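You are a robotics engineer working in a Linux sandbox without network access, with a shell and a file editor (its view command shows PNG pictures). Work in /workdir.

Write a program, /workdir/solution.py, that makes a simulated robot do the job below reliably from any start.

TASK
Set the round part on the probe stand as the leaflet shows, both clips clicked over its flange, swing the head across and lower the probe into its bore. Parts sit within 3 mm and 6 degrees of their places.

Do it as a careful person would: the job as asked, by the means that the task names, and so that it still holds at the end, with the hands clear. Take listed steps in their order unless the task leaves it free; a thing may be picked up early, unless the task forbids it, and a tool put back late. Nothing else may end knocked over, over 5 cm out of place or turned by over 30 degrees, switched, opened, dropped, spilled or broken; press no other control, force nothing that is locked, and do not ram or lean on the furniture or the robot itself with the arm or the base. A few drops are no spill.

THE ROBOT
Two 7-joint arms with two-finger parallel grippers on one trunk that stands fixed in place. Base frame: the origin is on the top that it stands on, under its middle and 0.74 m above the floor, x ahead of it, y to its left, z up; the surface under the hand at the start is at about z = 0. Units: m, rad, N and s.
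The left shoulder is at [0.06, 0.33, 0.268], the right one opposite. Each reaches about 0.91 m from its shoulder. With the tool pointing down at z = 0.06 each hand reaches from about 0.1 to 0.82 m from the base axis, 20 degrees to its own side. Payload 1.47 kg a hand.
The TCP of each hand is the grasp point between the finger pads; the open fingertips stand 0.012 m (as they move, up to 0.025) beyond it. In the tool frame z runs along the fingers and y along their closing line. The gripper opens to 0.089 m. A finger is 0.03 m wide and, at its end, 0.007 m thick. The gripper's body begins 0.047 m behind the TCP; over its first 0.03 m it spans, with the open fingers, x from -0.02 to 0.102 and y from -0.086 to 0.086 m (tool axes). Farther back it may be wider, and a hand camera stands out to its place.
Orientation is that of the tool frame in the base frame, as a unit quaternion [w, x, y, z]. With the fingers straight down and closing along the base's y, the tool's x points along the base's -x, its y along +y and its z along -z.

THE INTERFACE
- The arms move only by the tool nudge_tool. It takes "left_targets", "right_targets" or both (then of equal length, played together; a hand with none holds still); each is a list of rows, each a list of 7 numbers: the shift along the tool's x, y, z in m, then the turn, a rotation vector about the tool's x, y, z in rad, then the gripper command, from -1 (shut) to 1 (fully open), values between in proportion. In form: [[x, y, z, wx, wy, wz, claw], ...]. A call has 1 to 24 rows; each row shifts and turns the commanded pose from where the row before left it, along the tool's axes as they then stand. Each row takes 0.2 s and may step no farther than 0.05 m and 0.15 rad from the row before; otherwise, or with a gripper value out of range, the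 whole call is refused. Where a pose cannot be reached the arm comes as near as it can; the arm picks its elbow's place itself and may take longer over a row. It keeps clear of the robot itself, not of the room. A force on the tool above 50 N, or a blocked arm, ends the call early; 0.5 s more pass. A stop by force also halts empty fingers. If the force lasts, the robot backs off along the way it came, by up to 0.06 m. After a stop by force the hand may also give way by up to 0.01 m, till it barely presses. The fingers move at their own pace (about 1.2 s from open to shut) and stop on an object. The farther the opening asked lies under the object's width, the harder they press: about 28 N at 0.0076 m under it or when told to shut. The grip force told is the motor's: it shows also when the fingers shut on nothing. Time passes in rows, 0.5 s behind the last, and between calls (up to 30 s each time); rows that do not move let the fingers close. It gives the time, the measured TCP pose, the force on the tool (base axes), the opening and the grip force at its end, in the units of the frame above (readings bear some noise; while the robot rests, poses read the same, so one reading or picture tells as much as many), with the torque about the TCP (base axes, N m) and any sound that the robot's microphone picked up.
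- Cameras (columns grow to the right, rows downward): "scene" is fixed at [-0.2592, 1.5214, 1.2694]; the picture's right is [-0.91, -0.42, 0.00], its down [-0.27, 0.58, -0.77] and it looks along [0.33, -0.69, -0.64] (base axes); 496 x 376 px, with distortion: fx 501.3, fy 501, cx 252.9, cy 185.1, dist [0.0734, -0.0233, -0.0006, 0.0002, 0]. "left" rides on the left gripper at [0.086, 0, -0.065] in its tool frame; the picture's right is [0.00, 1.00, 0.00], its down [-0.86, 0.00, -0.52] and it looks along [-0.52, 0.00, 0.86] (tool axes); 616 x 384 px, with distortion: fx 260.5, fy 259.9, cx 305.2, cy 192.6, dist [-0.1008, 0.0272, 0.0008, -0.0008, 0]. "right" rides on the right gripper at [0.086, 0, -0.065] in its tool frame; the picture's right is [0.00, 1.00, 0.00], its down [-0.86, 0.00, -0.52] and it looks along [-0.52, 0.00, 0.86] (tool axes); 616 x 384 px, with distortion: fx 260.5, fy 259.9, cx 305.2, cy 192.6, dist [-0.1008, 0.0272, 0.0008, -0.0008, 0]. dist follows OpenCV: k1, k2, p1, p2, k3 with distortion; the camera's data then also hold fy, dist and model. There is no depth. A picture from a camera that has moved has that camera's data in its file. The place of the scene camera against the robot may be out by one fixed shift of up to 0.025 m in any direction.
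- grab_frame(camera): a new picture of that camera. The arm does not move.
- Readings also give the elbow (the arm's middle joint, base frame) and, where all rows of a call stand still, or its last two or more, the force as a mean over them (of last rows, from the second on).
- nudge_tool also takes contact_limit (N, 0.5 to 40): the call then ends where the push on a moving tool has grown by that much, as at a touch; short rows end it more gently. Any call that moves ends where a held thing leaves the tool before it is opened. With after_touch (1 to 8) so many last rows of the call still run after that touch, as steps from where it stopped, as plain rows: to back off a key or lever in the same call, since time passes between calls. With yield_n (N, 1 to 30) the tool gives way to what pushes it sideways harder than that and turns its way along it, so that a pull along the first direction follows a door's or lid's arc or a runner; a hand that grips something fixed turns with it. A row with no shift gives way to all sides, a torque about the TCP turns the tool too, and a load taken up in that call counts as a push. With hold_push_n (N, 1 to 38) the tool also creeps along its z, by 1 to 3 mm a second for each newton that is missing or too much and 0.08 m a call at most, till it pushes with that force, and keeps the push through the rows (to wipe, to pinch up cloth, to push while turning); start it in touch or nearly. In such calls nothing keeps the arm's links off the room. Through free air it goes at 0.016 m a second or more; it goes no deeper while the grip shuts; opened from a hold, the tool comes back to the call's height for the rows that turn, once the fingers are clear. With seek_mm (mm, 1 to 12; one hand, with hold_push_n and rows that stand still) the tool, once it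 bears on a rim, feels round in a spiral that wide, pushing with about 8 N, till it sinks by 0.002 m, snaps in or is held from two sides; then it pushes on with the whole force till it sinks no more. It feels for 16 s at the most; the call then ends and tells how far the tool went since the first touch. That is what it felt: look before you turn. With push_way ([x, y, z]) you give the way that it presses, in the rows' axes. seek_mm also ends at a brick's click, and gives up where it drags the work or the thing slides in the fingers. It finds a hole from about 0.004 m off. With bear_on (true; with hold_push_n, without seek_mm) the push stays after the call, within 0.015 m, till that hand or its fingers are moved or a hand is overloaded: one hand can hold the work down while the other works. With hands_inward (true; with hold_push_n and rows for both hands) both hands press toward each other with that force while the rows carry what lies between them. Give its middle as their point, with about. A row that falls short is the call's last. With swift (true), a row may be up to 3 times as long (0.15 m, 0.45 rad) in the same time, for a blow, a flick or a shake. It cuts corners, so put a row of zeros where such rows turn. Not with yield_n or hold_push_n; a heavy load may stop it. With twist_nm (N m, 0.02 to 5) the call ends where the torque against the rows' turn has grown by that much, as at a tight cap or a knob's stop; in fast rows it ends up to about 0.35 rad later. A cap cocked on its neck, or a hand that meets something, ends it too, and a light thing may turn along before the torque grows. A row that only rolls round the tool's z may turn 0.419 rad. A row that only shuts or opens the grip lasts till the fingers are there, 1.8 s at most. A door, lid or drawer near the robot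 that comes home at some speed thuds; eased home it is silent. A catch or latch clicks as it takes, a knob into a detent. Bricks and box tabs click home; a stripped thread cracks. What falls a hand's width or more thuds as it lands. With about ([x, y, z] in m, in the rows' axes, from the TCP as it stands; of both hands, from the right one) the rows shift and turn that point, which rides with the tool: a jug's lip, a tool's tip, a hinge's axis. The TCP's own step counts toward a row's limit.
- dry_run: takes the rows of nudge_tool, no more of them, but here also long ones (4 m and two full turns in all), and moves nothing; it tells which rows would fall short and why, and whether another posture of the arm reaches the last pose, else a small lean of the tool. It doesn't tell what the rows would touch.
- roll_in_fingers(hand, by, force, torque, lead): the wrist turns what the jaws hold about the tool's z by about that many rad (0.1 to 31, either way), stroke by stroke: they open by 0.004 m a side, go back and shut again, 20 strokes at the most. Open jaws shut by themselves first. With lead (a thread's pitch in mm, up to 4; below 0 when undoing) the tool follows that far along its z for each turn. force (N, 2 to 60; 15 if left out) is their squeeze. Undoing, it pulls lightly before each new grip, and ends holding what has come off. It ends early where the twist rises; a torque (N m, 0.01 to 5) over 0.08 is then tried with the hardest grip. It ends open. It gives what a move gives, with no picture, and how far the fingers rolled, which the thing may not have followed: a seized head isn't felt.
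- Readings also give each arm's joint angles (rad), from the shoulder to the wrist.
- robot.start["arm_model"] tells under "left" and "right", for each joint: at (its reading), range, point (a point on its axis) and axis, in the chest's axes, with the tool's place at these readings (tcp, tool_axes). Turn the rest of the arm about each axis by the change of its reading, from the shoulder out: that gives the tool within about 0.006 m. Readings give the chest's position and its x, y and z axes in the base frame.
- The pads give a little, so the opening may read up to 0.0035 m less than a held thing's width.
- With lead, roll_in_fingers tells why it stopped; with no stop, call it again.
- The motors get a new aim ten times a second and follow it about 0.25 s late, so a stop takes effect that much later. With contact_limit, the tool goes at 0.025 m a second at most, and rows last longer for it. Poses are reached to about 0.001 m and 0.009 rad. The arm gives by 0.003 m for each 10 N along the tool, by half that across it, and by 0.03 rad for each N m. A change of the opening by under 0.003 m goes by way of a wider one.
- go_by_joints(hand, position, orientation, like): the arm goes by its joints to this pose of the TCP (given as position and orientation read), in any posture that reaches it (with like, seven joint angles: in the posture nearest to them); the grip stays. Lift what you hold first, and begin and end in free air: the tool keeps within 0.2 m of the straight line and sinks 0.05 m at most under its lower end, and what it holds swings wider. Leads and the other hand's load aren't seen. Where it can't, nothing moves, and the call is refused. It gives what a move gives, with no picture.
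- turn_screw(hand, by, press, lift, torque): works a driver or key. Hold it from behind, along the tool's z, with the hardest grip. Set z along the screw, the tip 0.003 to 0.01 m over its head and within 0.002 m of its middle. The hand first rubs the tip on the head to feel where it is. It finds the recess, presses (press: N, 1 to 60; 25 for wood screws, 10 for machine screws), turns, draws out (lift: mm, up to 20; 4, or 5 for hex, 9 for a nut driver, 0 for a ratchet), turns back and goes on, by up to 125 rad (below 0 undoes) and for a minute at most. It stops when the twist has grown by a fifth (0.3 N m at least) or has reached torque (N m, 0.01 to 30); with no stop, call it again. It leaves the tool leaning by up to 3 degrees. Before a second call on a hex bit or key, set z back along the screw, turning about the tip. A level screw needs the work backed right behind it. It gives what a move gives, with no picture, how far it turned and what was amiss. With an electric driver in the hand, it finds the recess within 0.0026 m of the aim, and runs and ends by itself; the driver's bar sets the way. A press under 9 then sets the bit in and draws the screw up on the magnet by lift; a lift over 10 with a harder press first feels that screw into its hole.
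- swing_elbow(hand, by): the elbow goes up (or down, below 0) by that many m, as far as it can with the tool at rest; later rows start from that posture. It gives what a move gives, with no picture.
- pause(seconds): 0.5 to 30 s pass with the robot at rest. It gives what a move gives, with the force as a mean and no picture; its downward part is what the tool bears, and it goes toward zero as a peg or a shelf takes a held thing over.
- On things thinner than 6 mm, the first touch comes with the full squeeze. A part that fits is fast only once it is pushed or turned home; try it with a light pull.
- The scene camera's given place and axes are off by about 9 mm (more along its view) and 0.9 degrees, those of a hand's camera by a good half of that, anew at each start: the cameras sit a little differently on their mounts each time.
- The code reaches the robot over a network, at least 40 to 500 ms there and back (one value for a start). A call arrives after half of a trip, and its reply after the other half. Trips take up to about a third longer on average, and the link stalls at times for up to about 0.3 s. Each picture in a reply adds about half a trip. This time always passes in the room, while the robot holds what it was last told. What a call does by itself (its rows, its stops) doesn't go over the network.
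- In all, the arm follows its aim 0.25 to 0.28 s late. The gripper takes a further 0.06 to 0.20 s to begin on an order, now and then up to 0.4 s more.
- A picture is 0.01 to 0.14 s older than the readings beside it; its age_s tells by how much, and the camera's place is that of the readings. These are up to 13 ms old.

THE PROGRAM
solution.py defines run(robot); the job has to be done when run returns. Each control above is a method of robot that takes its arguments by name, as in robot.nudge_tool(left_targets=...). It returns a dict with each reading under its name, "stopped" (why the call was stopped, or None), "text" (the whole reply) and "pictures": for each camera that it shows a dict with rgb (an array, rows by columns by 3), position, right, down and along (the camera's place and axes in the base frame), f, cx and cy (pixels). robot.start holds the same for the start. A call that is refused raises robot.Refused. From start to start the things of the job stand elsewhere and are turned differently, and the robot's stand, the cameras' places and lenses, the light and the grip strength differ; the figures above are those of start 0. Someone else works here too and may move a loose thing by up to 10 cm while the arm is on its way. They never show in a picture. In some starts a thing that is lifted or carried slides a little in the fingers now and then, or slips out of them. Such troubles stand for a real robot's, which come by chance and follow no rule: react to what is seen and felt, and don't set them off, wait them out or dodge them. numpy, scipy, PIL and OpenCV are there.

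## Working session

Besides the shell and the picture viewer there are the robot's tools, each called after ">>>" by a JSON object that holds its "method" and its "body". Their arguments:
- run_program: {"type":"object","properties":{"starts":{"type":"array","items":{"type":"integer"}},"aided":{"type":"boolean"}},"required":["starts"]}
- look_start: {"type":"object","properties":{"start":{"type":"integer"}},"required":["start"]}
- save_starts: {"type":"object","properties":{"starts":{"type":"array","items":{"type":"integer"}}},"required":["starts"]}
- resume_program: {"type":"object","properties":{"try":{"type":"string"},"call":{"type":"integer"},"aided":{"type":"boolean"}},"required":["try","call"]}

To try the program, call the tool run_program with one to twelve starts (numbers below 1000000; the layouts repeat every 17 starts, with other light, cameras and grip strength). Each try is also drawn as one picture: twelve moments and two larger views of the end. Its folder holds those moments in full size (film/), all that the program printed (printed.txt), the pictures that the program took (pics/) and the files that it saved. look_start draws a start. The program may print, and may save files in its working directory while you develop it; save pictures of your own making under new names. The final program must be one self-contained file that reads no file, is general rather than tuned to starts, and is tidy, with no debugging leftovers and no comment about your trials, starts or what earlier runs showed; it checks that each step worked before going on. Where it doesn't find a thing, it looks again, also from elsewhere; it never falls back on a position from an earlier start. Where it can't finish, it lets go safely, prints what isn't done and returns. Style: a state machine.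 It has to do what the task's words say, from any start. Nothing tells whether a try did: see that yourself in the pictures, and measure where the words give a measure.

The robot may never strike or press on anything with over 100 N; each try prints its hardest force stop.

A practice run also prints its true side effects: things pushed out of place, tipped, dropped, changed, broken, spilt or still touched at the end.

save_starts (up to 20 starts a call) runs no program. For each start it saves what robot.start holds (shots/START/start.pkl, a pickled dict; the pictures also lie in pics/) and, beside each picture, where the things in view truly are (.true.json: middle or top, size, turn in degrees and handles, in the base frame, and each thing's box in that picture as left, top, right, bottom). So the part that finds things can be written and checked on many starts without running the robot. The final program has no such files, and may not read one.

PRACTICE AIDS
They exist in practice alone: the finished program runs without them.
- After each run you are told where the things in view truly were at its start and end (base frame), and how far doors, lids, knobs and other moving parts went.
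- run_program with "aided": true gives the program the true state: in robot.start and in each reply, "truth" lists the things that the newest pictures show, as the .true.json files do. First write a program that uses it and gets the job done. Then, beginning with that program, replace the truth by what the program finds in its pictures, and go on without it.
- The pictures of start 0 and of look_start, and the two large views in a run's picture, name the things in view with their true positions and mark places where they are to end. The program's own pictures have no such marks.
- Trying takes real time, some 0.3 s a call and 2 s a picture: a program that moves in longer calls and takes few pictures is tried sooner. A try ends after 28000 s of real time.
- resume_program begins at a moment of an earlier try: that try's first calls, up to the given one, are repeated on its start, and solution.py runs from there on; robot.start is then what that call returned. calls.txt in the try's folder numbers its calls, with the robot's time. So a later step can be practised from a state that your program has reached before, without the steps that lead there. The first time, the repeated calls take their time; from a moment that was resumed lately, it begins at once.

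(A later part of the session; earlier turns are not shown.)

```bash
cd /workdir && cat src/a_geom.py src/b_arm.py src/c_things.py src/d_world.py
```

```text
"""Mount the round part on the probe stand, clip it, swing the head across and lower the probe.

Units are m, rad, N and s.  A pose is a 4 x 4 matrix; unless named otherwise it is in the base frame.
"""
import contextlib
import copy
import itertools
import re
from dataclasses import dataclass, replace
from functools import cached_property

import cv2
import numpy as np
from scipy import ndimage
from scipy.linalg import block_diag
from scipy.spatial.transform import Rotation

MM = 0.001
DEG = np.pi / 180
UP = np.array([0.0, 0.0, 1.0])


class Setback(Exception):
    """A step did not work out; the state machine may try it again."""


class NoWay(Setback):
    """The arm cannot get to a pose; another one may do."""


# ---------------------------------------------------------------- poses

def turn(axis, angle):
    """Pose(s) turned about the axis 0, 1 or 2."""
    angle = np.asarray(angle, float)
    i, j = (axis + 1) % 3, (axis + 2) % 3
    out = np.tile(np.eye(4), angle.shape + (1, 1))
    out[..., i, i] = out[..., j, j] = np.cos(angle)
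    out[..., j, i] = np.sin(angle)
    out[..., i, j] = -np.sin(angle)
    return out


def shift(*offset):
    """Pose(s) shifted by three numbers or by vector(s)."""
    offset = np.asarray(offset[0] if len(offset) == 1 else offset, float)
    out = np.tile(np.eye(4), offset.shape[:-1] + (1, 1))
    out[..., :3, 3] = offset
    return out


def motion(step):
    """Pose(s) from six numbers: a shift and a rotation vector."""
    step = np.array(step, float)
    out = shift(step[..., :3])
    out[..., :3, :3] = Rotation.from_rotvec(step[..., 3:].reshape(-1, 3)).as_matrix().reshape(step.shape[:-1] + (3, 3))
    return out


def inverse(pose):
    return np.linalg.inv(pose)


def difference(start, end):
    """The six numbers that lead from one pose to another, in the first one's axes."""
    step = inverse(start) @ end
    return np.concatenate([step[:3, 3], Rotation.from_matrix(step[:3, :3]).as_rotvec()])


def apply(pose, points):
    """Points (M x 3) carried by one pose (gives M x 3) or by N poses (gives N x M x 3)."""
    points = np.asarray(points, float)
    if points.ndim == 1:
        return pose[..., :3, :3] @ points + pose[..., :3, 3]
    return points @ np.swapaxes(pose[..., :3, :3], -1, -2) + pose[..., None, :3, 3]


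def length(vectors):
    return np.sqrt(np.einsum("...i,...i", vectors, vectors))


def extent(points):
    """The lowest and the highest corner of the box round some points (M x 3)."""
    columns = np.ascontiguousarray(points.T)
    return columns.min(1, initial=np.inf), columns.max(1, initial=-np.inf)


def wrap(angle):
    return (angle + np.pi) % (2 * np.pi) - np.pi


def heading(vector):
    return np.arctan2(vector[..., 1], vector[..., 0])


def ramp(values, zero, one):
    return np.clip((values - zero) / (one - zero), 0, 1)


def circle(radius, z=0.0, count=32):
    angles = np.arange(count) * 2 * np.pi / count
    return np.stack([radius * np.cos(angles), radius * np.sin(angles), np.full(count, z)], 1)


# ---------------------------------------------------------------- shapes

class Box:
    """A box between two corners (given in mm)."""

    def __init__(self, low, high, colour=None):
        self.low, self.high, self.colour = np.array(low) * MM, np.array(high) * MM, colour
        self.vertices = np.array(list(itertools.product(*zip(self.low, self.high))))

    def distance(self, points):
        beyond = np.maximum(self.low - points, points - self.high)
        most = np.maximum(np.maximum(beyond[..., 0], beyond[..., 1]), beyond[..., 2])
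        return length(np.maximum(beyond, 0)) + np.minimum(most, 0)


class Round:
    """An upright cylinder or cone between two heights (given in mm)."""

    def __init__(self, heights, radii, colour=None, at=(0, 0)):
        self.heights, self.radii = np.array(heights) * MM, np.broadcast_to(radii, 2) * MM
        self.at, self.colour = np.array([*at, 0]) * MM, colour
        self.vertices = np.vstack([circle(r, z) for r, z in zip(self.radii, self.heights)]) + self.at

    def distance(self, points):
        z = points[..., 2]
        out = length(points[..., :2] - self.at[:2]) - np.interp(z, self.heights, self.radii)
        over = np.maximum(self.heights[0] - z, z - self.heights[1])
        return np.sqrt(np.maximum(out, 0) ** 2 + np.maximum(over, 0) ** 2) + np.minimum(np.maximum(out, over), 0)


class Shape:
    """A rigid body made of convex pieces."""

    def __init__(self, *pieces):
        self.pieces = pieces
        self.vertices = np.vstack([piece.vertices for piece in pieces])
        self.middle = (self.vertices.min(0) + self.vertices.max(0)) / 2
        self.reach = length(self.vertices - self.middle).max()
        self.bounds = np.array([[piece.vertices.min(0), piece.vertices.max(0)] for piece in pieces])
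        self.core = np.vstack([0.4 * p.vertices[::len(p.vertices) // 8] + 0.6 * p.vertices.mean(0) for p in pieces])

    def distance(self, pose, points, horizon):
        """Distance of points (M x 3) from the body; those beyond the horizon read as the horizon."""
        out = np.full(len(points), horizon)
        near = length(points - apply(pose, self.middle)) < self.reach + horizon
        if near.any():
            local = (points[near] - pose[:3, 3]) @ pose[:3, :3]
            low, high = extent(local)
            gaps = length(np.maximum(np.maximum(self.bounds[:, 0] - high, low - self.bounds[:, 1]), 0))
            out[near] = np.min([out[near]] + [p.distance(local) for p, gap in zip(self.pieces, gaps) if gap < horizon], 0)
        return out


def spheres(*chains):
    """Rows of centre and radius from chains of (from, to, radius, count), given in mm."""
    return np.array([[*centre, radius] for start, end, radius, count in chains
                     for centre in np.linspace(start, end, count)]) * MM



def lowest(poses, body):
    """How high a body of spheres is over the table at each of some poses."""
    return (poses[..., 2, :3] @ body[:, :3].T - body[:, 3]).min(-1) + poses[..., 2, 3]

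# ---------------------------------------------------------------- the robot's build

FULL_GAP = 0.0888
PAD_HALF_WIDTH, PAD_LENGTH, PAD_THICKNESS = 0.015, 0.038, 0.007
UPPER_ARM, FOREARM, WRIST = (0.0525, 0, 0.293), (-0.0775, 0, 0.3425), (-0.076, 0, 0.247)
HAND_BODY = spheres(((14, -42, -57), (14, 42, -57), 14, 5), ((-14, -42, -57), (-14, 42, -57), 14, 5),
                    ((0, -24, -85), (0, 24, -85), 32, 3), ((0, -16, -120), (0, 16, -120), 36, 2),
                    ((-45, 0, -90), (-45, 0, -106), 20, 2), ((92, 0, -78), (92, 0, -78), 23, 1),
                    ((70, 0, -100), (50, 0, -113), 12, 2))
LINKS = {1: spheres(((0, 10, 0), (0, -75, 0), 47, 3), ((0, -80, 50), (0, -75, 105), 42, 2),
                    ((0, -35, 120), (0, 0, 125), 45, 2), ((0, 0, 165), (0, 0, 200), 45, 2)),
         2: spheres(((-35, -12, -60), (0, -35, 0), 45, 3)),
         3: spheres(((0, 10, 0), (0, 80, 0), 43, 3), ((-25, 75, 35), (-70, 65, 100), 40, 3),
                    ((-77, 20, 120), (-77, 0, 185), 40, 3)),
         4: spheres(((0, 10, -135), (0, 60, -85), 35, 3), ((0, 65, -45), (0, 65, 0), 34, 2)),
         5: spheres(((0, 25, 0), (0, -40, 0), 37, 3), ((-38, -20, 0), (-38, -20, 35), 36, 2),
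                    ((-76, 0, -3), (-76, 0, 95), 40, 4))}
PEDESTAL = Shape(Round((0, 12), 64), Round((12, 270), (46, 52)), Box((-85, -25, 10), (-40, 25, 50)))
MAST = Shape(Round((0, 110), 52), Box((-145, -35, 85), (85, 35, 125)), Box((-70, -20, 120), (20, 20, 330)),
             Box((-120, -20, 330), (-30, 20, 540)), Box((-180, -20, 540), (-80, 20, 800)))


def fingertip(gap):
    """How far the fingertips stand beyond the TCP: the fingers swing on parallel links."""
    return np.sqrt(0.055 ** 2 - (gap / 2 - 0.0089) ** 2) - 0.030


def finger_spheres(gap, fine=False):
    """Both fingers with their knuckles; the fine model follows the pads to about a millimetre."""
    y, z = gap / 2 / MM, fingertip(gap) / MM
    chains = [((-7, y + 11, z - 43), (7, y + 11, z - 43), 10, 2),
              ((0, y + 26, z - 58), (0, 50 + 0.62 * y, z - 72), 13, 2)]
    if fine:
        chains += [((-12, y + 3.5, z - back), (12, y + 3.5, z - back), 3.5, 7) for back in (3.5, 8, 13, 19, 26, 33)]
        chains += [((-14, y + out, z - 1), (14, y + out, z - 1), 1, 7) for out in (1, 6)]
        chains += [((x, y + 9, z - 9), (x, y + 9, z - 30), 4, 4) for x in (-5, 5)]
    else:
        chains += [((x, y + 5, z - 7), (x, y + 5, z - 27), 9, 3) for x in (-8, 8)]
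    one = spheres(*chains)
    return np.vstack([one, one * [1, -1, 1, 1]])


def hand_spheres(gap):
    return np.vstack([HAND_BODY, finger_spheres(gap)])


class Kinematics:
    """One arm: seven joints that turn in turn about z and y when it stands straight up."""

    def __init__(self, model, chest):
        self.shoulder = np.array(model["point"][0]) + chest
        self.sense = np.where(np.arange(7) % 2, 1, np.sign(model["axis"][0][2]))
        self.low, self.high = np.array(model["range"]).T
        self.base = shift(self.shoulder * [1, 1, 0])
        self.owner = np.concatenate([np.full(len(s), joint) for joint, s in LINKS.items()])

    def frames(self, joints):
        """The frames of the first six links and of the tool (N x 7 x 4 x 4)."""
        joints = np.atleast_2d(joints) * self.sense
        offsets = {0: self.shoulder, 2: UPPER_ARM, 4: FOREARM, 6: WRIST}
        frame, out = np.eye(4), []
        for j in range(7):
            step = turn(1 if j % 2 else 2, joints[:, j] + (np.pi if j == 6 else 0))
            if j == 2:
                frame = frame @ step @ shift(offsets[j])
            else:
                frame = frame @ shift(offsets[j]) @ step if j in offsets else frame @ step
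            out.append(frame)
        return np.stack(out, 1)

    def postures(self, pose, last=np.linspace(-2.9, 2.9, 88)):
        """The postures that reach a tool pose, for a row of angles of the last joint."""
        hand = pose @ turn(2, np.pi - last * self.sense[6])
        to_wrist = apply(hand, -np.array(WRIST)) - self.shoulder
        hand, hinge = hand[:, :3, :3], hand[:, :3, 1]
        upper, fore = length(UPPER_ARM), length(FOREARM)
        straight = np.arctan2(UPPER_ARM[0], UPPER_ARM[2]) - np.arctan2(FOREARM[0], FOREARM[2])
        found = []
        with np.errstate(invalid="ignore"):
            elbow = straight + np.arccos((length(to_wrist) ** 2 - upper ** 2 - fore ** 2) / (2 * upper * fore))
            unbend = turn(1, -elbow)[:, :3, :3]
            local = unbend @ UPPER_ARM + FOREARM
            flat = to_wrist - (to_wrist * hinge).sum(1, keepdims=True) * hinge
            span = length(flat)[:, None]
            cosine = local[:, 2:] / span
            for side in (1, -1):
                z = (cosine * flat + side * np.sqrt(1 - cosine ** 2) * np.cross(hinge, flat)) / span
                x = (to_wrist - local[:, 2:] * z) / local[:, :1]
                forearm = np.stack([x, np.cross(z, x), z], 2)
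                arm, wrist = forearm @ unbend, forearm.transpose(0, 2, 1) @ hand
                for way in (1, -1):
                    found.append(np.stack([
                        heading(way * arm[:, :, 2]), way * np.arccos(np.clip(arm[:, 2, 2], -1, 1)),
                        np.arctan2(way * arm[:, 2, 1], -way * arm[:, 2, 0]), elbow,
                        np.arctan2(-wrist[:, 0, 1], wrist[:, 1, 1]), np.arctan2(-wrist[:, 2, 0], wrist[:, 2, 2]),
                        last * self.sense[6]], 1) * self.sense)
            found = np.concatenate(found)
            return found[self.slack(found) > 0.02]

    def slack(self, joints):
        """How far the joints are from the nearest end of their ranges."""
        return np.minimum(joints - self.low, self.high - joints).min(-1)

    def link_spheres(self, frames):
        """Centres (N x M x 3) and radii of the spheres that fill the links."""
        centres = np.concatenate([apply(frames[:, joint], s[:, :3]) for joint, s in LINKS.items()], 1)
        return centres, np.concatenate([s[:, 3] for s in LINKS.values()])

    def pedestal_room(self, centres, radii):
        return (PEDESTAL.pieces[1].distance(centres - self.base[:3, 3]) - radii).min(-1)

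    def hand_room(self, poses, hand):
        """Room to spare between the hand and the pedestal.  The controller keeps a berth, less for the fingers."""
        return self.pedestal_room(apply(poses, hand[:, :3]), hand[:, 3] + np.where(hand[:, 2] > -0.03, 0.014, 0.024))

    def self_room(self, frames, hand):
        """Room to spare between the outer end of the arm and its own pedestal and upper links."""
        centres, radii = self.link_spheres(frames)
        wrist = self.owner >= 4
        room = np.minimum(self.hand_room(frames[:, 6], hand), self.pedestal_room(centres[:, wrist], radii[wrist] + 0.028))
        centres = np.concatenate([centres, apply(frames[:, 6], hand[:, :3])], 1)
        radii = np.concatenate([radii, hand[:, 3]])
        owner = np.concatenate([self.owner, np.full(len(hand), 6)])
        for first, second in ((owner <= 2, owner >= 4), (owner == 3, owner == 6)):
            a, b = centres[:, first], centres[:, second]
            square = (a * a).sum(-1)[:, :, None] + (b * b).sum(-1)[:, None] - 2 * a @ b.transpose(0, 2, 1)
            room = np.minimum(room, (np.sqrt(square) - radii[first, None] - radii[second]).min((1, 2)) - 0.03)
        return room


# ---------------------------------------------------------------- the things of the job

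@dataclass(eq=False)
class Kind:
    """What a thing of the job looks like and where the fingers take it.  Its z axis is its own upright."""
    name: str
    shape: Shape
    hint: dict = None       # colour: points round the anchor that show it, however the thing is turned
    samples: dict = None    # colour: points of the thing's own frame that show it
    marks: tuple = ()       # flat circles that show from above
    anchor: float = 0.0     # height of a point on the axis; things that may lie any way have one
    waists: tuple = ()      # the pieces that the fingers can take; only the first will do for seating it
    is_round: bool = False
    count: int = 1


@dataclass(eq=False)
class Thing:
    kind: Kind
    pose: np.ndarray
    quality: float = 1.0    # how well it fitted the pictures
    troubles: int = 0       # how often it could not be moved as planned

    @property
    def middle(self):
        return self.pose[:3, :3] @ self.kind.shape.middle + self.pose[:3, 3]

    def distance(self, points, horizon=0.08):
        return self.kind.shape.distance(self.pose, points, horizon)

    @property
    def is_upright(self):
        return self.pose[2, 2] > np.cos(15 * DEG)

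    def overlaps(self, other):
        return (other.distance(apply(self.pose, self.kind.shape.core)) < 0).any()


def rings(*rows):
    """Points on circles given as (radius in mm, height in mm, count)."""
    return np.vstack([circle(radius * MM, z * MM, count) for radius, z, count in rows])


def lattice(xs, ys, zs):
    return np.array(list(itertools.product(xs, ys, zs))) * MM


def ball(radius):
    """A middle and six points round it, at a radius in mm."""
    return np.vstack([np.zeros(3), np.eye(3), -np.eye(3)]) * radius * MM


def mark(radius, z, colour, at=(0, 0)):
    return Round((z, z), radius, colour, at)


STAGE_TOP, RECESS_FLOOR, HOLDER_TOP, PEG_LENGTH = 0.040, 0.035, 0.020, 0.012
PIN_HOLES = ((35.6, 0), (-25.2, 25.2), (-25.2, -25.2))
SOCKETS = ((0, 50), (0, -50))
HOLDER_HOLES = ((-29.5, -46), (-29.5, 0), (-29.5, 46), (36.4, -30), (36.4, 30))

STAND = Kind(
    "stand",
    Shape(Box((-54, -66, 20), (54, 66, 40)), Box((-67, -76, 0), (80, 76, 20)), Box((80, -68, 0), (110, 68, 20)),
          Box((110, -55, 0), (140, 55, 20)), Box((140, -42, 0), (166, 42, 20)), Round((20, 36), 32, at=(122, 0)),
          Round((36, 237), 24, at=(122, 0)), Round((113, 128), 30, at=(122, 0))),
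    hint={"pale": rings((13, 35, 8)), "slate": rings((42, 40, 12))},
    samples={"pale": np.vstack([rings((18, 35, 8)), lattice([72], [-62, -35, 35, 62], [20])]),
             "slate": np.vstack([lattice([-48, 48], [-45, -20, 20, 45], [40]), lattice([-25, 25], [-60, 60], [40])]),
             "dark": np.array([(*at, 40) for at in PIN_HOLES + SOCKETS]) * MM},
    marks=(mark(22, 34.8, "pale"), mark(27, 40, "dark"), *(mark(4.6, 40, "dark", at) for at in PIN_HOLES),
           *(mark(6.65, 40, "pale", at) for at in SOCKETS), *(mark(4.4, 40, "dark", at) for at in SOCKETS),
           *(mark(3, 40, "pale", at) for at in itertools.product((-45, 45), (-57, 57)))))

COLUMN, KNOB = shift(0.122, 0, 0), Round((226, 256), 15, at=(0, 122))
PARKED, ASIDE, ACROSS, STROKE = 0.0, 40 * DEG, 90 * DEG, 0.050
HEAD = Kind(
    "head",
    Shape(Box((-27, -27, 176), (27, 27, 228)), Box((-13, 25, 186), (13, 100, 218)),
          Box((-68, 96, 175), (22, 148, 226), "pale"), Round((137, 176), 25, at=(-42, 122)),
          Round((135, 176), 9, at=(0, 122)), Round((112, 135), 3, at=(0, 122)), KNOB),
    samples={"pale": lattice([-63, -45, -28], [101, 122, 143], [226]),
             "dark": rings((10, 250, 8)) + KNOB.at, "slate": lattice([-8, 8], [40, 60, 80], [218])})

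HOLDER = Kind(
    "holder", Shape(Box((-52, -65, 0), (52, 65, 20), "dark")),
    hint={"dark": rings((20, 20, 6), (45, 20, 12)), "table": rings((95, 0, 12))},
    samples={"dark": lattice([-47, 0, 47], [-60, -20, 20, 60], [20]),
             "table": np.vstack([lattice([-60, 60], [-45, 0, 45], [10]), lattice([-35, 0, 35], [-73, 73], [10])]),
             "pit": np.array([(*at, 20) for at in HOLDER_HOLES]) * MM},
    marks=tuple(mark(5, 20, "dark", at) for at in HOLDER_HOLES))

GLASS_RING = Round((0, 14), 26, "dark")
GLASS_LOOK = {"dark": rings((24.2, 13, 16)), "glass": rings((8, 14, 4), (17, 14, 8)), "light": rings((36, 7, 8))}
GLASS = Kind("glass insert", Shape(GLASS_RING), GLASS_LOOK, GLASS_LOOK, marks=(mark(22.3, 14, "light"),),
             waists=(GLASS_RING,), is_round=True)

FLANGE, BOSS = Round((0, 8), 29), Round((8, 24), 18.3, "pale")
PART_LOOK = {"pale": rings((25.5, 8, 12), (14, 24, 8)), "dull": rings((36, 4, 12))}
PART = Kind("round part", Shape(FLANGE, mark(29, 8, "pale"), BOSS), PART_LOOK, PART_LOOK,
            marks=(mark(18.3, 24, "pale"), mark(10, 24, "dark")), waists=(BOSS,), is_round=True)

PIN_BODY = Round((12, 30), 6, "brass")
PIN = Kind("centring pin", Shape(Round((0, 12), 4, "brass"), PIN_BODY, Round((30, 37), (6, 3.5), "brass")),
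           hint={"brass": ball(4)},
           samples={"brass": rings((2.5, 1.5, 4), (2.5, 7, 3), (4.5, 14, 5), (4.5, 21, 5), (4.5, 29, 5), (2, 35.5, 4))},
           anchor=0.021, waists=(PIN_BODY,), is_round=True, count=3)

SHANK, CAP = Round((12, 30), 6.25, "steel"), Round((33, 48), 8, "red")
CLIP = Kind("clip", Shape(Round((0, 12), 4, "steel"), SHANK, Box((-6, -6, 30), (27, 6, 33), "red"), CAP),
            hint={"red": ball(6)},
            samples={"red": np.vstack([rings((6.5, 35, 6), (6.5, 46.5, 6)), lattice([13, 19, 25], [-4.5, 4.5], [31.5])]),
                     "other": rings((2.5, 1.5, 3), (2.5, 7, 3), (4.5, 14, 4), (4.5, 22, 4))},
            anchor=0.040, waists=(CAP, SHANK), count=2)


@dataclass(eq=False)
class Seat:
    """A place for a thing to go."""
    name: str
    kind: Kind
    pose: np.ndarray
    depth: float = 0.0      # how far above its place the thing may meet a rim
    drop: float = 0.0       # how much of that depth it may slide down by itself
    any_spin: bool = True
    clicks: bool = False
    thing: Thing = None     # what has been seen to sit in it

    def is_met_by(self, pose):
        middle = shift(self.kind.shape.middle)
        off = difference(self.pose @ middle, pose @ middle)
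        return length(off[:3]) < 2.5 * MM and length(off[3:5]) < 5.5 * DEG and (self.any_spin or abs(off[5]) < 4.5 * DEG)

    def is_taken_by(self, thing):
        return thing.distance(apply(self.pose, [[0, 0, self.depth + 5 * MM]]))[0] < 3 * MM


def holes_of(holder, kind):
    return [Seat("the holder", kind, holder.pose @ shift(x * MM, y * MM, HOLDER_TOP - PEG_LENGTH), PEG_LENGTH, 6 * MM)
            for x, y in HOLDER_HOLES]


def leaflet(stand):
    """The seats on the stand, in the order in which the leaflet fills them."""
    def on_stage(at, z):
        return stand @ shift(at[0] * MM, at[1] * MM, z)

    floor = STAGE_TOP - PEG_LENGTH
    return [Seat("the glass insert", GLASS, on_stage((0, 0), RECESS_FLOOR), STAGE_TOP - RECESS_FLOOR),
            *(Seat(f"centring pin {k + 1}", PIN, on_stage(at, floor), PEG_LENGTH, 6 * MM) for k, at in enumerate(PIN_HOLES)),
            Seat("the round part", PART, on_stage((0, 0), RECESS_FLOOR + 0.014), 0.016),
            *(Seat(f"the {side} clip", CLIP, on_stage(at, floor) @ turn(2, heading(-np.array(at))), PEG_LENGTH, any_spin=False, clicks=True)
              for side, at in zip(("left", "right"), SOCKETS))]


# ---------------------------------------------------------------- the known world

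class Clutter:
    """Whatever else stands on the table, as heights over a grid; what has not been seen counts as full."""

    CELL, CORNER, CELLS = 0.006, np.array([-0.24, -0.3, 0.0]), (176, 236, 62)
    TALLEST = 0.276         # of the leaflets
    KIT_HEIGHT = 0.084      # of the parts and fixtures of other jobs
    STEEPEST = 2.2          # slope of a leaflet, which leans away from the robot

    def __init__(self):
        self.ground = self.CORNER + self.CELL * np.moveaxis(np.indices(self.CELLS[:2] + (1,))[..., 0], 0, -1)
        self.heights = np.full(self.CELLS[:2], self.TALLEST)
        self.rebuild()

    def carve(self, picture):
        """Whatever lies on a line of sight to bare table is empty."""
        bare = (picture.colours["table"] > 0.5).astype(np.uint8)
        bare = cv2.dilate(cv2.erode(bare, np.ones((5, 5))), np.ones((3, 3)))
        for z in np.concatenate([np.arange(0, 8), np.arange(8, self.TALLEST / self.CELL, 2)]) * self.CELL:
            higher = self.heights > z
            pixels = (picture.project(self.ground[higher] + z * UP) + 0.5).clip(0, picture.camera.size - 1).astype(int)
            self.heights[higher] = np.where(bare[pixels[:, 1], pixels[:, 0]], z, self.heights[higher])

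    def make_room(self, thing):
        """A thing that is known by its shape is no clutter."""
        near = thing.distance((self.ground + 5 * MM * UP).reshape(-1, 3)) < 0.016
        self.heights[near.reshape(self.heights.shape)] = 0

    def leaflet_faces(self, heights):
        """Heights that cover the leaflets.  Their ends overhang, so each rises from its foot whatever shows under it."""
        tall = ndimage.binary_opening((heights > 2 * self.KIT_HEIGHT) & (self.ground[..., 0] > 0.25), np.ones((9, 9)))
        foot = ndimage.binary_dilation(tall, np.ones((1, 3)), 25, mask=heights > 0)
        foot = ndimage.binary_dilation(foot, np.ones((3, 3)), 8, mask=heights > 0)
        faces = np.zeros_like(heights)
        for behind in range(36):
            faces[behind:][foot[:len(foot) - behind]] = self.STEEPEST * (behind + 2) * self.CELL
        return ndimage.maximum_filter1d(faces, 5).clip(0, self.TALLEST)

    def rebuild(self):
        """Work out the distances anew.  Low, narrow strips are tape; narrow slits come from green in drawings."""
        heights = np.where(self.heights > 0.015, self.heights, ndimage.grey_opening(self.heights, (3, 3)))
        heights = ndimage.grey_closing(heights, (5, 5))
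        heights = np.maximum(np.minimum(heights, self.KIT_HEIGHT), self.leaflet_faces(heights))
        free = np.arange(self.CELLS[2]) * self.CELL >= heights[..., None] - MM
        self.field = (ndimage.distance_transform_edt(free) * self.CELL - 3 * MM).astype(np.float32)

    def distance(self, points):
        return ndimage.map_coordinates(self.field, ((points - self.CORNER) / self.CELL).T, order=1, mode="nearest")


class World:
    """The table, the things whose places are known, and the clutter."""

    FAR_SIDE, RIGHT_SIDE = 0.72, -0.24      # beyond these are the wall and the other arm

    def __init__(self, base):
        self.things = [Thing(Kind("mast", MAST), np.eye(4)), Thing(Kind("pedestal", PEDESTAL), base)]
        self.clutter = Clutter()

    def update_clutter(self, pictures):
        for picture in pictures:
            self.clutter.carve(picture)
        for thing in self.things:
            self.clutter.make_room(thing)
        self.clutter.rebuild()

    def altered(self, without=(), added=()):
        """The same world with some things taken out or put in."""
        other = copy.copy(self)
        other.things = [thing for thing in self.things if thing not in without] + list(added)
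        return other

    def distance(self, points, horizon=0.09):
        """Distance of points (... x 3) from everything that stands on the table."""
        flat = points.reshape(-1, 3)
        out = np.minimum(self.clutter.distance(flat), np.minimum(self.FAR_SIDE - flat[:, 0], flat[:, 1] - self.RIGHT_SIDE))
        middles = np.array([thing.middle for thing in self.things])
        for thing, gap in zip(self.things, length(middles - middles.clip(*extent(flat)))):
            if gap < thing.kind.shape.reach + horizon:
                out = np.minimum(out, thing.distance(flat, horizon))
        return out.reshape(points.shape[:-1])

    def room_round(self, centres, radii):
        """The least room round each set of spheres (... x M)."""
        return (self.distance(centres, radii.max() + 0.03) - radii).min(-1)

    def clearance(self, poses, body):
        """The least room round a body of spheres at each of some poses."""
        return self.room_round(apply(poses, body[:, :3]), body[:, 3])
```

```bash
cd /workdir && cat src/e_motion.py src/g_lookout.py
```

```text
# ---------------------------------------------------------------- moving

class Arm:
    """One arm as the interface offers it."""

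    def __init__(self, robot, side):
        self.robot, self.side, self.reply = robot, side, robot.start
        self.kinematics = Kinematics(robot.start["arm_model"][side], robot.start["chest position"])
        self.aim, self.opening, self.sounds = self.pose, FULL_GAP, []

    def reading(self, name):
        return np.array(self.reply[f"{self.side}_{name}"])

    @property
    def pose(self):
        pose = shift(self.reading("position"))
        pose[:3, :3] = Rotation.from_quat(np.roll(self.reading("orientation"), -1)).as_matrix()
        return pose

    @property
    def joints(self):
        return self.reading("joint angles")

    @property
    def gap(self):
        return float(self.reading("finger_gap"))

    def jump(self, joints):
        """Go to a posture by the joints; tells whether the controller took the move."""
        pose = self.kinematics.frames(joints)[0, 6]
        try:
            self.reply = self.robot.go_by_joints(
                hand=self.side, position=pose[:3, 3].tolist(), like=joints.tolist(),
                orientation=np.roll(Rotation.from_matrix(pose[:3, :3]).as_quat(), 1).tolist())
        except self.robot.Refused:
            return False
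        self.aim = pose
        if self.reply["stopped"]:
            self.aim = self.pose
            raise Setback(f"the arm stopped on its way ({self.reply['stopped']})")
        return True

    def nudge(self, steps, **options):
        """Play up to 24 rows; tells whether they ran to their end."""
        claw = min(2 * self.opening / FULL_GAP - 1, 1.0)
        rows = [[*map(float, step), float(claw)] for step in steps]
        self.reply = self.robot.nudge_tool(**{f"{self.side}_targets": rows}, **options)
        self.sounds += re.findall(r"\b(snap|pop|click)\b", "".join(re.findall("heard:.*", self.reply["text"])))
        for step in steps:
            self.aim = self.aim @ motion(step)
        ended_early = self.reply["stopped"] or "out of reach" in self.reply["text"]
        if ended_early or options.keys() - {"contact_limit"}:
            self.aim = self.pose
        return not ended_early

    def follow(self, poses, **options):
        """Go through some poses, one a row; tells whether the last was reached."""
        steps = list(map(difference, [self.aim, *poses], poses))
        return all(self.nudge(steps[k:k + 24], **options) for k in range(0, len(steps), 24))

    def slide(self, pose, pace=0.015, **options):
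        """Go straight to a pose by at most pace a row, slowing down toward it; tells whether it was reached."""
        whole = difference(self.aim, pose)
        count = int(2 * max(length(whole[:3]) / pace, length(whole[3:]) / min(6 * pace, 0.14))) + 2
        return self.follow(self.aim @ motion(whole * (1 - np.linspace(1, 0, count + 1)[1:, None] ** 2)), **options)

    def press(self, force, **options):
        """Push straight down until the force is there."""
        self.nudge(np.zeros((8, 6)), hold_push_n=force, push_way=(-self.aim[2, :3]).tolist(), **options)

    def grip(self, opening):
        self.opening = opening
        self.nudge(np.zeros((1, 6)))


class Pilot:
    """Takes the arm through the known world without touching anything."""

    def __init__(self, arm, world):
        self.arm, self.kinematics, self.world = arm, arm.kinematics, world
        self.random = np.random.default_rng(0)

    def link_rooms(self, frames, hand):
        """The links' room in the world, and the robot's room to itself (2 x N)."""
        centres, radii = self.kinematics.link_spheres(frames)
        centres, radii = centres[:, self.kinematics.owner > 1], radii[self.kinematics.owner > 1]
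        return (np.minimum(self.world.room_round(centres, radii), (centres[..., 2] - radii).min(1)),
                self.kinematics.self_room(frames, hand))

    def rooms(self, joints, hand):
        """The hand's room among the things and over the table, and the links' two rooms (N x 4)."""
        frames = self.kinematics.frames(joints)
        return np.stack([self.world.clearance(frames[:, 6], hand), lowest(frames[:, 6], hand),
                         *self.link_rooms(frames, hand)], 1)

    def is_natural(self, joints):
        """Postures with the elbow up and not far back: only these does the controller take as they are given."""
        return ((np.abs(joints[:, 2]) < 1.7) & (joints[:, 1] > -0.9) & (joints[:, 1] < 1.2)
                & (self.kinematics.slack(joints) > 0.04))

    def postures(self, pose, hand):
        """The postures that reach a pose with the links clear, and how awkward each is."""
        joints = self.kinematics.postures(pose)
        joints = joints[self.is_natural(joints)]
        if len(joints) == 0:
            return joints, np.zeros(0)
        frames = self.kinematics.frames(joints)
        in_world, own = self.link_rooms(frames, hand)
        room = np.minimum(in_world - 0.012, np.minimum(5 * own, own + 0.02))
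        cost = (2 * (0.565 - frames[:, 2, 2, 3]) + 0.004 / (np.clip(room, 0, 0.04) + 0.004)
                + 0.08 / np.minimum(self.kinematics.slack(joints), 0.5) + 0.1 * joints[:, 2] ** 2
                + 0.04 / (np.minimum(np.abs(joints[:, 5]), 0.5) + 0.02) + 0.6 * ramp(np.abs(joints[:, 4]), 1.2, 2.2) - 0.3)
        return joints[room > 0], cost[room > 0]

    def posture(self, poses, hand):
        """The best posture at the first pose from which the arm can slide through the others: (cost, joints) or None."""
        onward = totals = None
        for pose in poses[::-1]:
            joints, costs = self.postures(pose, hand)
            if len(joints) == 0:
                return None
            costs = costs / len(poses)
            if onward is not None:
                change = np.abs(joints[:, None] - onward).max(2)
                costs += (totals + np.where(change < 0.6, change / len(poses), np.inf)).min(1)
            onward, totals = joints, costs
        totals += 0.02 * np.square(onward - self.arm.joints).sum(1)
        return (totals.min(), onward[totals.argmin()]) if np.isfinite(totals.min()) else None

    def travel(self, goal, hand):
        """Go to a posture leg by leg, each checked again from where the arm truly is."""
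        route = Route(self, goal, hand)
        for _ in range(48):
            stop = route.stops[0]
            tool = self.kinematics.frames(np.linspace(self.arm.joints, stop, 21))[:, 6, :3, 3]
            strays = length(tool - np.linspace(tool[0], tool[-1], 21)).max() > 0.14
            if strays or tool[:, 2].min() < min(tool[0, 2], tool[-1, 2]) - 0.03 or not self.arm.jump(stop):
                if np.abs(self.arm.joints - stop).max() < 0.15:
                    break
                route.stops.insert(0, (self.arm.joints + stop) / 2)
                continue
            route.stops.pop(0)
            if not route.stops:
                return
            if not route.goes_on_from(self.arm.joints):
                route = Route(self, goal, hand)
        raise NoWay("the arm does not keep to its route")


class Route:
    """Stops from the arm's posture to a goal: a tree of clear legs grows from each end until the two meet.

    The four kinds of room (see Pilot.rooms) each have a berth.  Near an end that is tighter, less will do.
    """

    BERTHS, WIDENING = np.array([0.016, 0.047, 0.028, 0.003]), np.array([0.08, 0.25, 0.08, 0.02])
    LEVERS, STEP = np.array([0.6, 0.6, 0.5, 0.5, 0.3, 0.3, 0.15]), 0.012

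    def __init__(self, pilot, goal, hand):
        self.pilot, self.hand, self.ends = pilot, hand, np.array([pilot.arm.joints, goal])
        self.least, self.haste = pilot.rooms(self.ends, hand) - MM, 1.0
        self.nodes, self.parents, self.sides = self.ends, np.array([-1, -1]), np.array([0, 1])
        path = self.ends if self.are_open(self.ends[:1], self.ends[1:])[0] else self.search()
        self.stops = list(self.shortened(self.shortened(path[::-1])[::-1])[1:])

    def span(self, starts, ends):
        return length((starts - ends) * self.LEVERS)

    def is_clear(self, joints, tolerance):
        away = self.haste * self.span(joints[:, None], self.ends)[..., None]
        need = np.maximum(self.least + self.WIDENING * away, np.minimum(self.least + 0.4 * away, 0)).min(1)
        return (self.pilot.rooms(joints, self.hand) > np.minimum(need, self.BERTHS) - tolerance).all(1)

    def advance(self, starts, targets, tolerance=0.0):
        """How far each straight leg stays clear."""
        reached, going = starts.copy(), np.arange(len(starts))
        while len(going):
            here, there = reached[going, None], targets[going, None]
            shares = np.minimum(np.arange(1, 9) * self.STEP / (self.span(here, there) + 1e-9), 1)
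            joints = here + shares[..., None] * (there - here)
            count = self.is_clear(joints.reshape(-1, 7), tolerance).reshape(-1, 8).cumprod(1).sum(1)
            reached[going[count > 0]] = joints[count > 0, count[count > 0] - 1]
            going = going[(count == 8) & (shares[:, -1] < 1)]
        return reached

    def are_open(self, starts, targets, tolerance=0.0):
        return self.span(self.advance(starts, targets, tolerance), targets) < 1e-6

    def goes_on_from(self, joints):
        return self.are_open(joints[None], self.stops[0][None], 3 * MM)[0]

    def ways_out(self, joints):
        """Postures like this one with the tool drawn back, upward or both."""
        pose, found = self.pilot.kinematics.frames(joints)[0, 6], [joints]
        for back, up in ((0.05, 0), (0.1, 0), (0, 0.06), (0.06, 0.06), (0, 0.15), (0.1, 0.12), (0, 0.28), (0.1, 0.22)):
            options = self.pilot.kinematics.postures(shift(0, 0, up) @ pose @ shift(0, 0, -back))
            if len(options) and pose[2, 3] + up < 0.45:
                found.append(options[np.square(options - joints).sum(1).argmin()])
        return np.array(found)

    def samples(self, side, spread):
        """Postures round one tree, some of them toward the other."""
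        random, own, other = self.pilot.random, self.nodes[self.sides == side], self.nodes[self.sides != side]
        along = random.uniform(-1, 0.7, (80, 1)).clip(0)
        joints = random.choice(own, 80) * (1 - along) + random.choice(other, 80) * along
        joints += random.normal(size=joints.shape) * random.uniform(0.1, 1, along.shape) * spread
        return joints[self.pilot.kinematics.frames(joints)[:, 6, 2, 3] < 0.55]

    def grow(self, side, targets):
        """Extend one tree toward the targets; gives the node that comes nearest to each."""
        own = np.flatnonzero(self.sides == side)
        nearest = own[self.span(targets[:, None], self.nodes[own]).argmin(1)]
        reached = self.advance(self.nodes[nearest], targets)
        moved = self.span(reached, self.nodes[nearest]) > 0
        self.parents = np.concatenate([self.parents, nearest[moved]])
        self.sides = np.concatenate([self.sides, np.full(moved.sum(), side)])
        nearest[moved] = len(self.nodes) + np.arange(moved.sum())
        self.nodes = np.vstack([self.nodes, reached[moved]])
        return nearest

    def branch(self, node):
        """The postures from a node's root to it."""
        return [] if node < 0 else self.branch(self.parents[node]) + [self.nodes[node]]

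    def search(self):
        for k in range(160):
            side, self.haste = k % 2, np.interp(k, (40, 100), (1, 0.25))
            targets = self.ways_out(self.ends[side]) if k < 2 else self.samples(side, min(0.2 + 0.03 * k, 0.9))
            tips = self.grow(side, targets[self.pilot.is_natural(targets)][:24])
            paths = [np.array(self.branch(a)[:-1] + self.branch(b)[::-1])
                     for a, b in zip(tips, self.grow(1 - side, self.nodes[tips]))
                     if self.span(self.nodes[a], self.nodes[b]) < 1e-6]
            if paths:
                return min(paths, key=lambda path: self.span(path[:-1], path[1:]).sum())[::1 - 2 * side]
        raise NoWay("no clear way for the arm")

    def shortened(self, path):
        """The path with each leg led as far along it as is clear."""
        points = np.vstack([np.linspace(a, b, 4)[:-1] for a, b in zip(path, path[1:])] + [path[-1:]])
        kept = [0]
        while kept[-1] < len(points) - 1:
            later = points[kept[-1] + 1:]
            is_open = self.are_open(np.tile(points[kept[-1]], (len(later), 1)), later)
            kept.append(kept[-1] + 1 + np.flatnonzero(is_open).max(initial=0))
        return points[kept]


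class Lookout:
    """Brings the hand camera to places from which it sees what is asked for."""

    MOUNT = np.array([0.086, 0.0, -0.065])
    SQUINT = 21 * DEG       # between the fingers' direction and the line of sight to the open part of a picture

    def __init__(self, robot, pilot):
        self.robot, self.pilot, self.arm, self.world = robot, pilot, pilot.arm, pilot.world
        self.camera = Camera(robot.start["pictures"][self.arm.side])

    def snap(self):
        data = self.robot.grab_frame(camera=self.arm.side)["pictures"][self.arm.side]
        fingers = finger_spheres(self.arm.gap) if self.arm.opening else finger_spheres(self.arm.gap + 6 * MM, fine=True)
        centres, radii = self.arm.kinematics.link_spheres(self.arm.kinematics.frames(self.arm.joints))
        blockers = np.column_stack([np.vstack([apply(self.arm.pose, fingers[:, :3]), centres[0]]),
                                    np.concatenate([fingers[:, 3], radii])])
        return Picture(self.camera, data, blockers)

    def look(self, points, distance, lean=30 * DEG, earlier=(), without=(), yaw=None):
        """A picture of some points, leaning by about so much, from another side than the earlier pictures."""
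        target, hand = np.mean(points, 0), hand_spheres(FULL_GAP)
        yaws, leans, spans = (grid.ravel() for grid in np.meshgrid(
            np.arange(24) * 15 * DEG, np.array([-55, -42, -30, -15, 0, 15, 30]) * DEG, [1, 1.3]))
        poses = (shift(target) @ turn(2, yaws) @ turn(1, np.pi + leans) @ shift(-distance * spans[:, None] * UP)
                 @ turn(1, self.SQUINT) @ shift(-self.MOUNT))
        eyes = apply(poses, self.MOUNT)
        lines = points[:, None] + (eyes[:, None, None] - points[:, None]) * np.geomspace(0.03, 1, 24)[:, None]
        hidden = (self.world.altered(without).distance(lines) < 0).any(-1).mean(-1)
        costs = 6 * hidden + (np.abs(np.abs(leans) - lean) / (20 * DEG)) ** 2 + 2 * (spans - 1)
        if yaw is not None:
            costs += np.abs(wrap(yaws - yaw))
        for picture in earlier:
            former = (picture.eye - target) / length(picture.eye - target)
            costs += 3 * ramp(np.arccos(((eyes - target) @ former / length(eyes - target)).clip(-1, 1)), 50 * DEG, 0)
        room = np.minimum(self.world.clearance(poses, hand), lowest(poses, hand) - 0.035)
        costs = np.where(room > 0.014, costs + 0.01 / np.maximum(room, 0.01), np.inf)
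        options = []
        for k in np.argsort(costs)[:min(np.isfinite(costs).sum(), 80)]:
            posture = self.pilot.posture([poses[k]], hand)
            if posture:
                options.append((costs[k] + posture[0] + 0.25 * np.abs(posture[1] - self.arm.joints).max(), posture[1]))
            if len(options) == 10:
                break
        if self.arm.opening != FULL_GAP:
            self.arm.grip(FULL_GAP)
        for _, joints in sorted(options, key=lambda option: option[0])[:4]:
            with contextlib.suppress(NoWay):
                self.pilot.travel(joints, hand)
                return self.snap()
        raise NoWay("no place to look from")

    def look_round(self, points, count=3, distance=0.16, without=(), earlier=()):
        pictures = []
        for _ in range(count):
            pictures.append(self.look(points, distance, earlier=[*earlier, *pictures], without=without))
        return pictures
```

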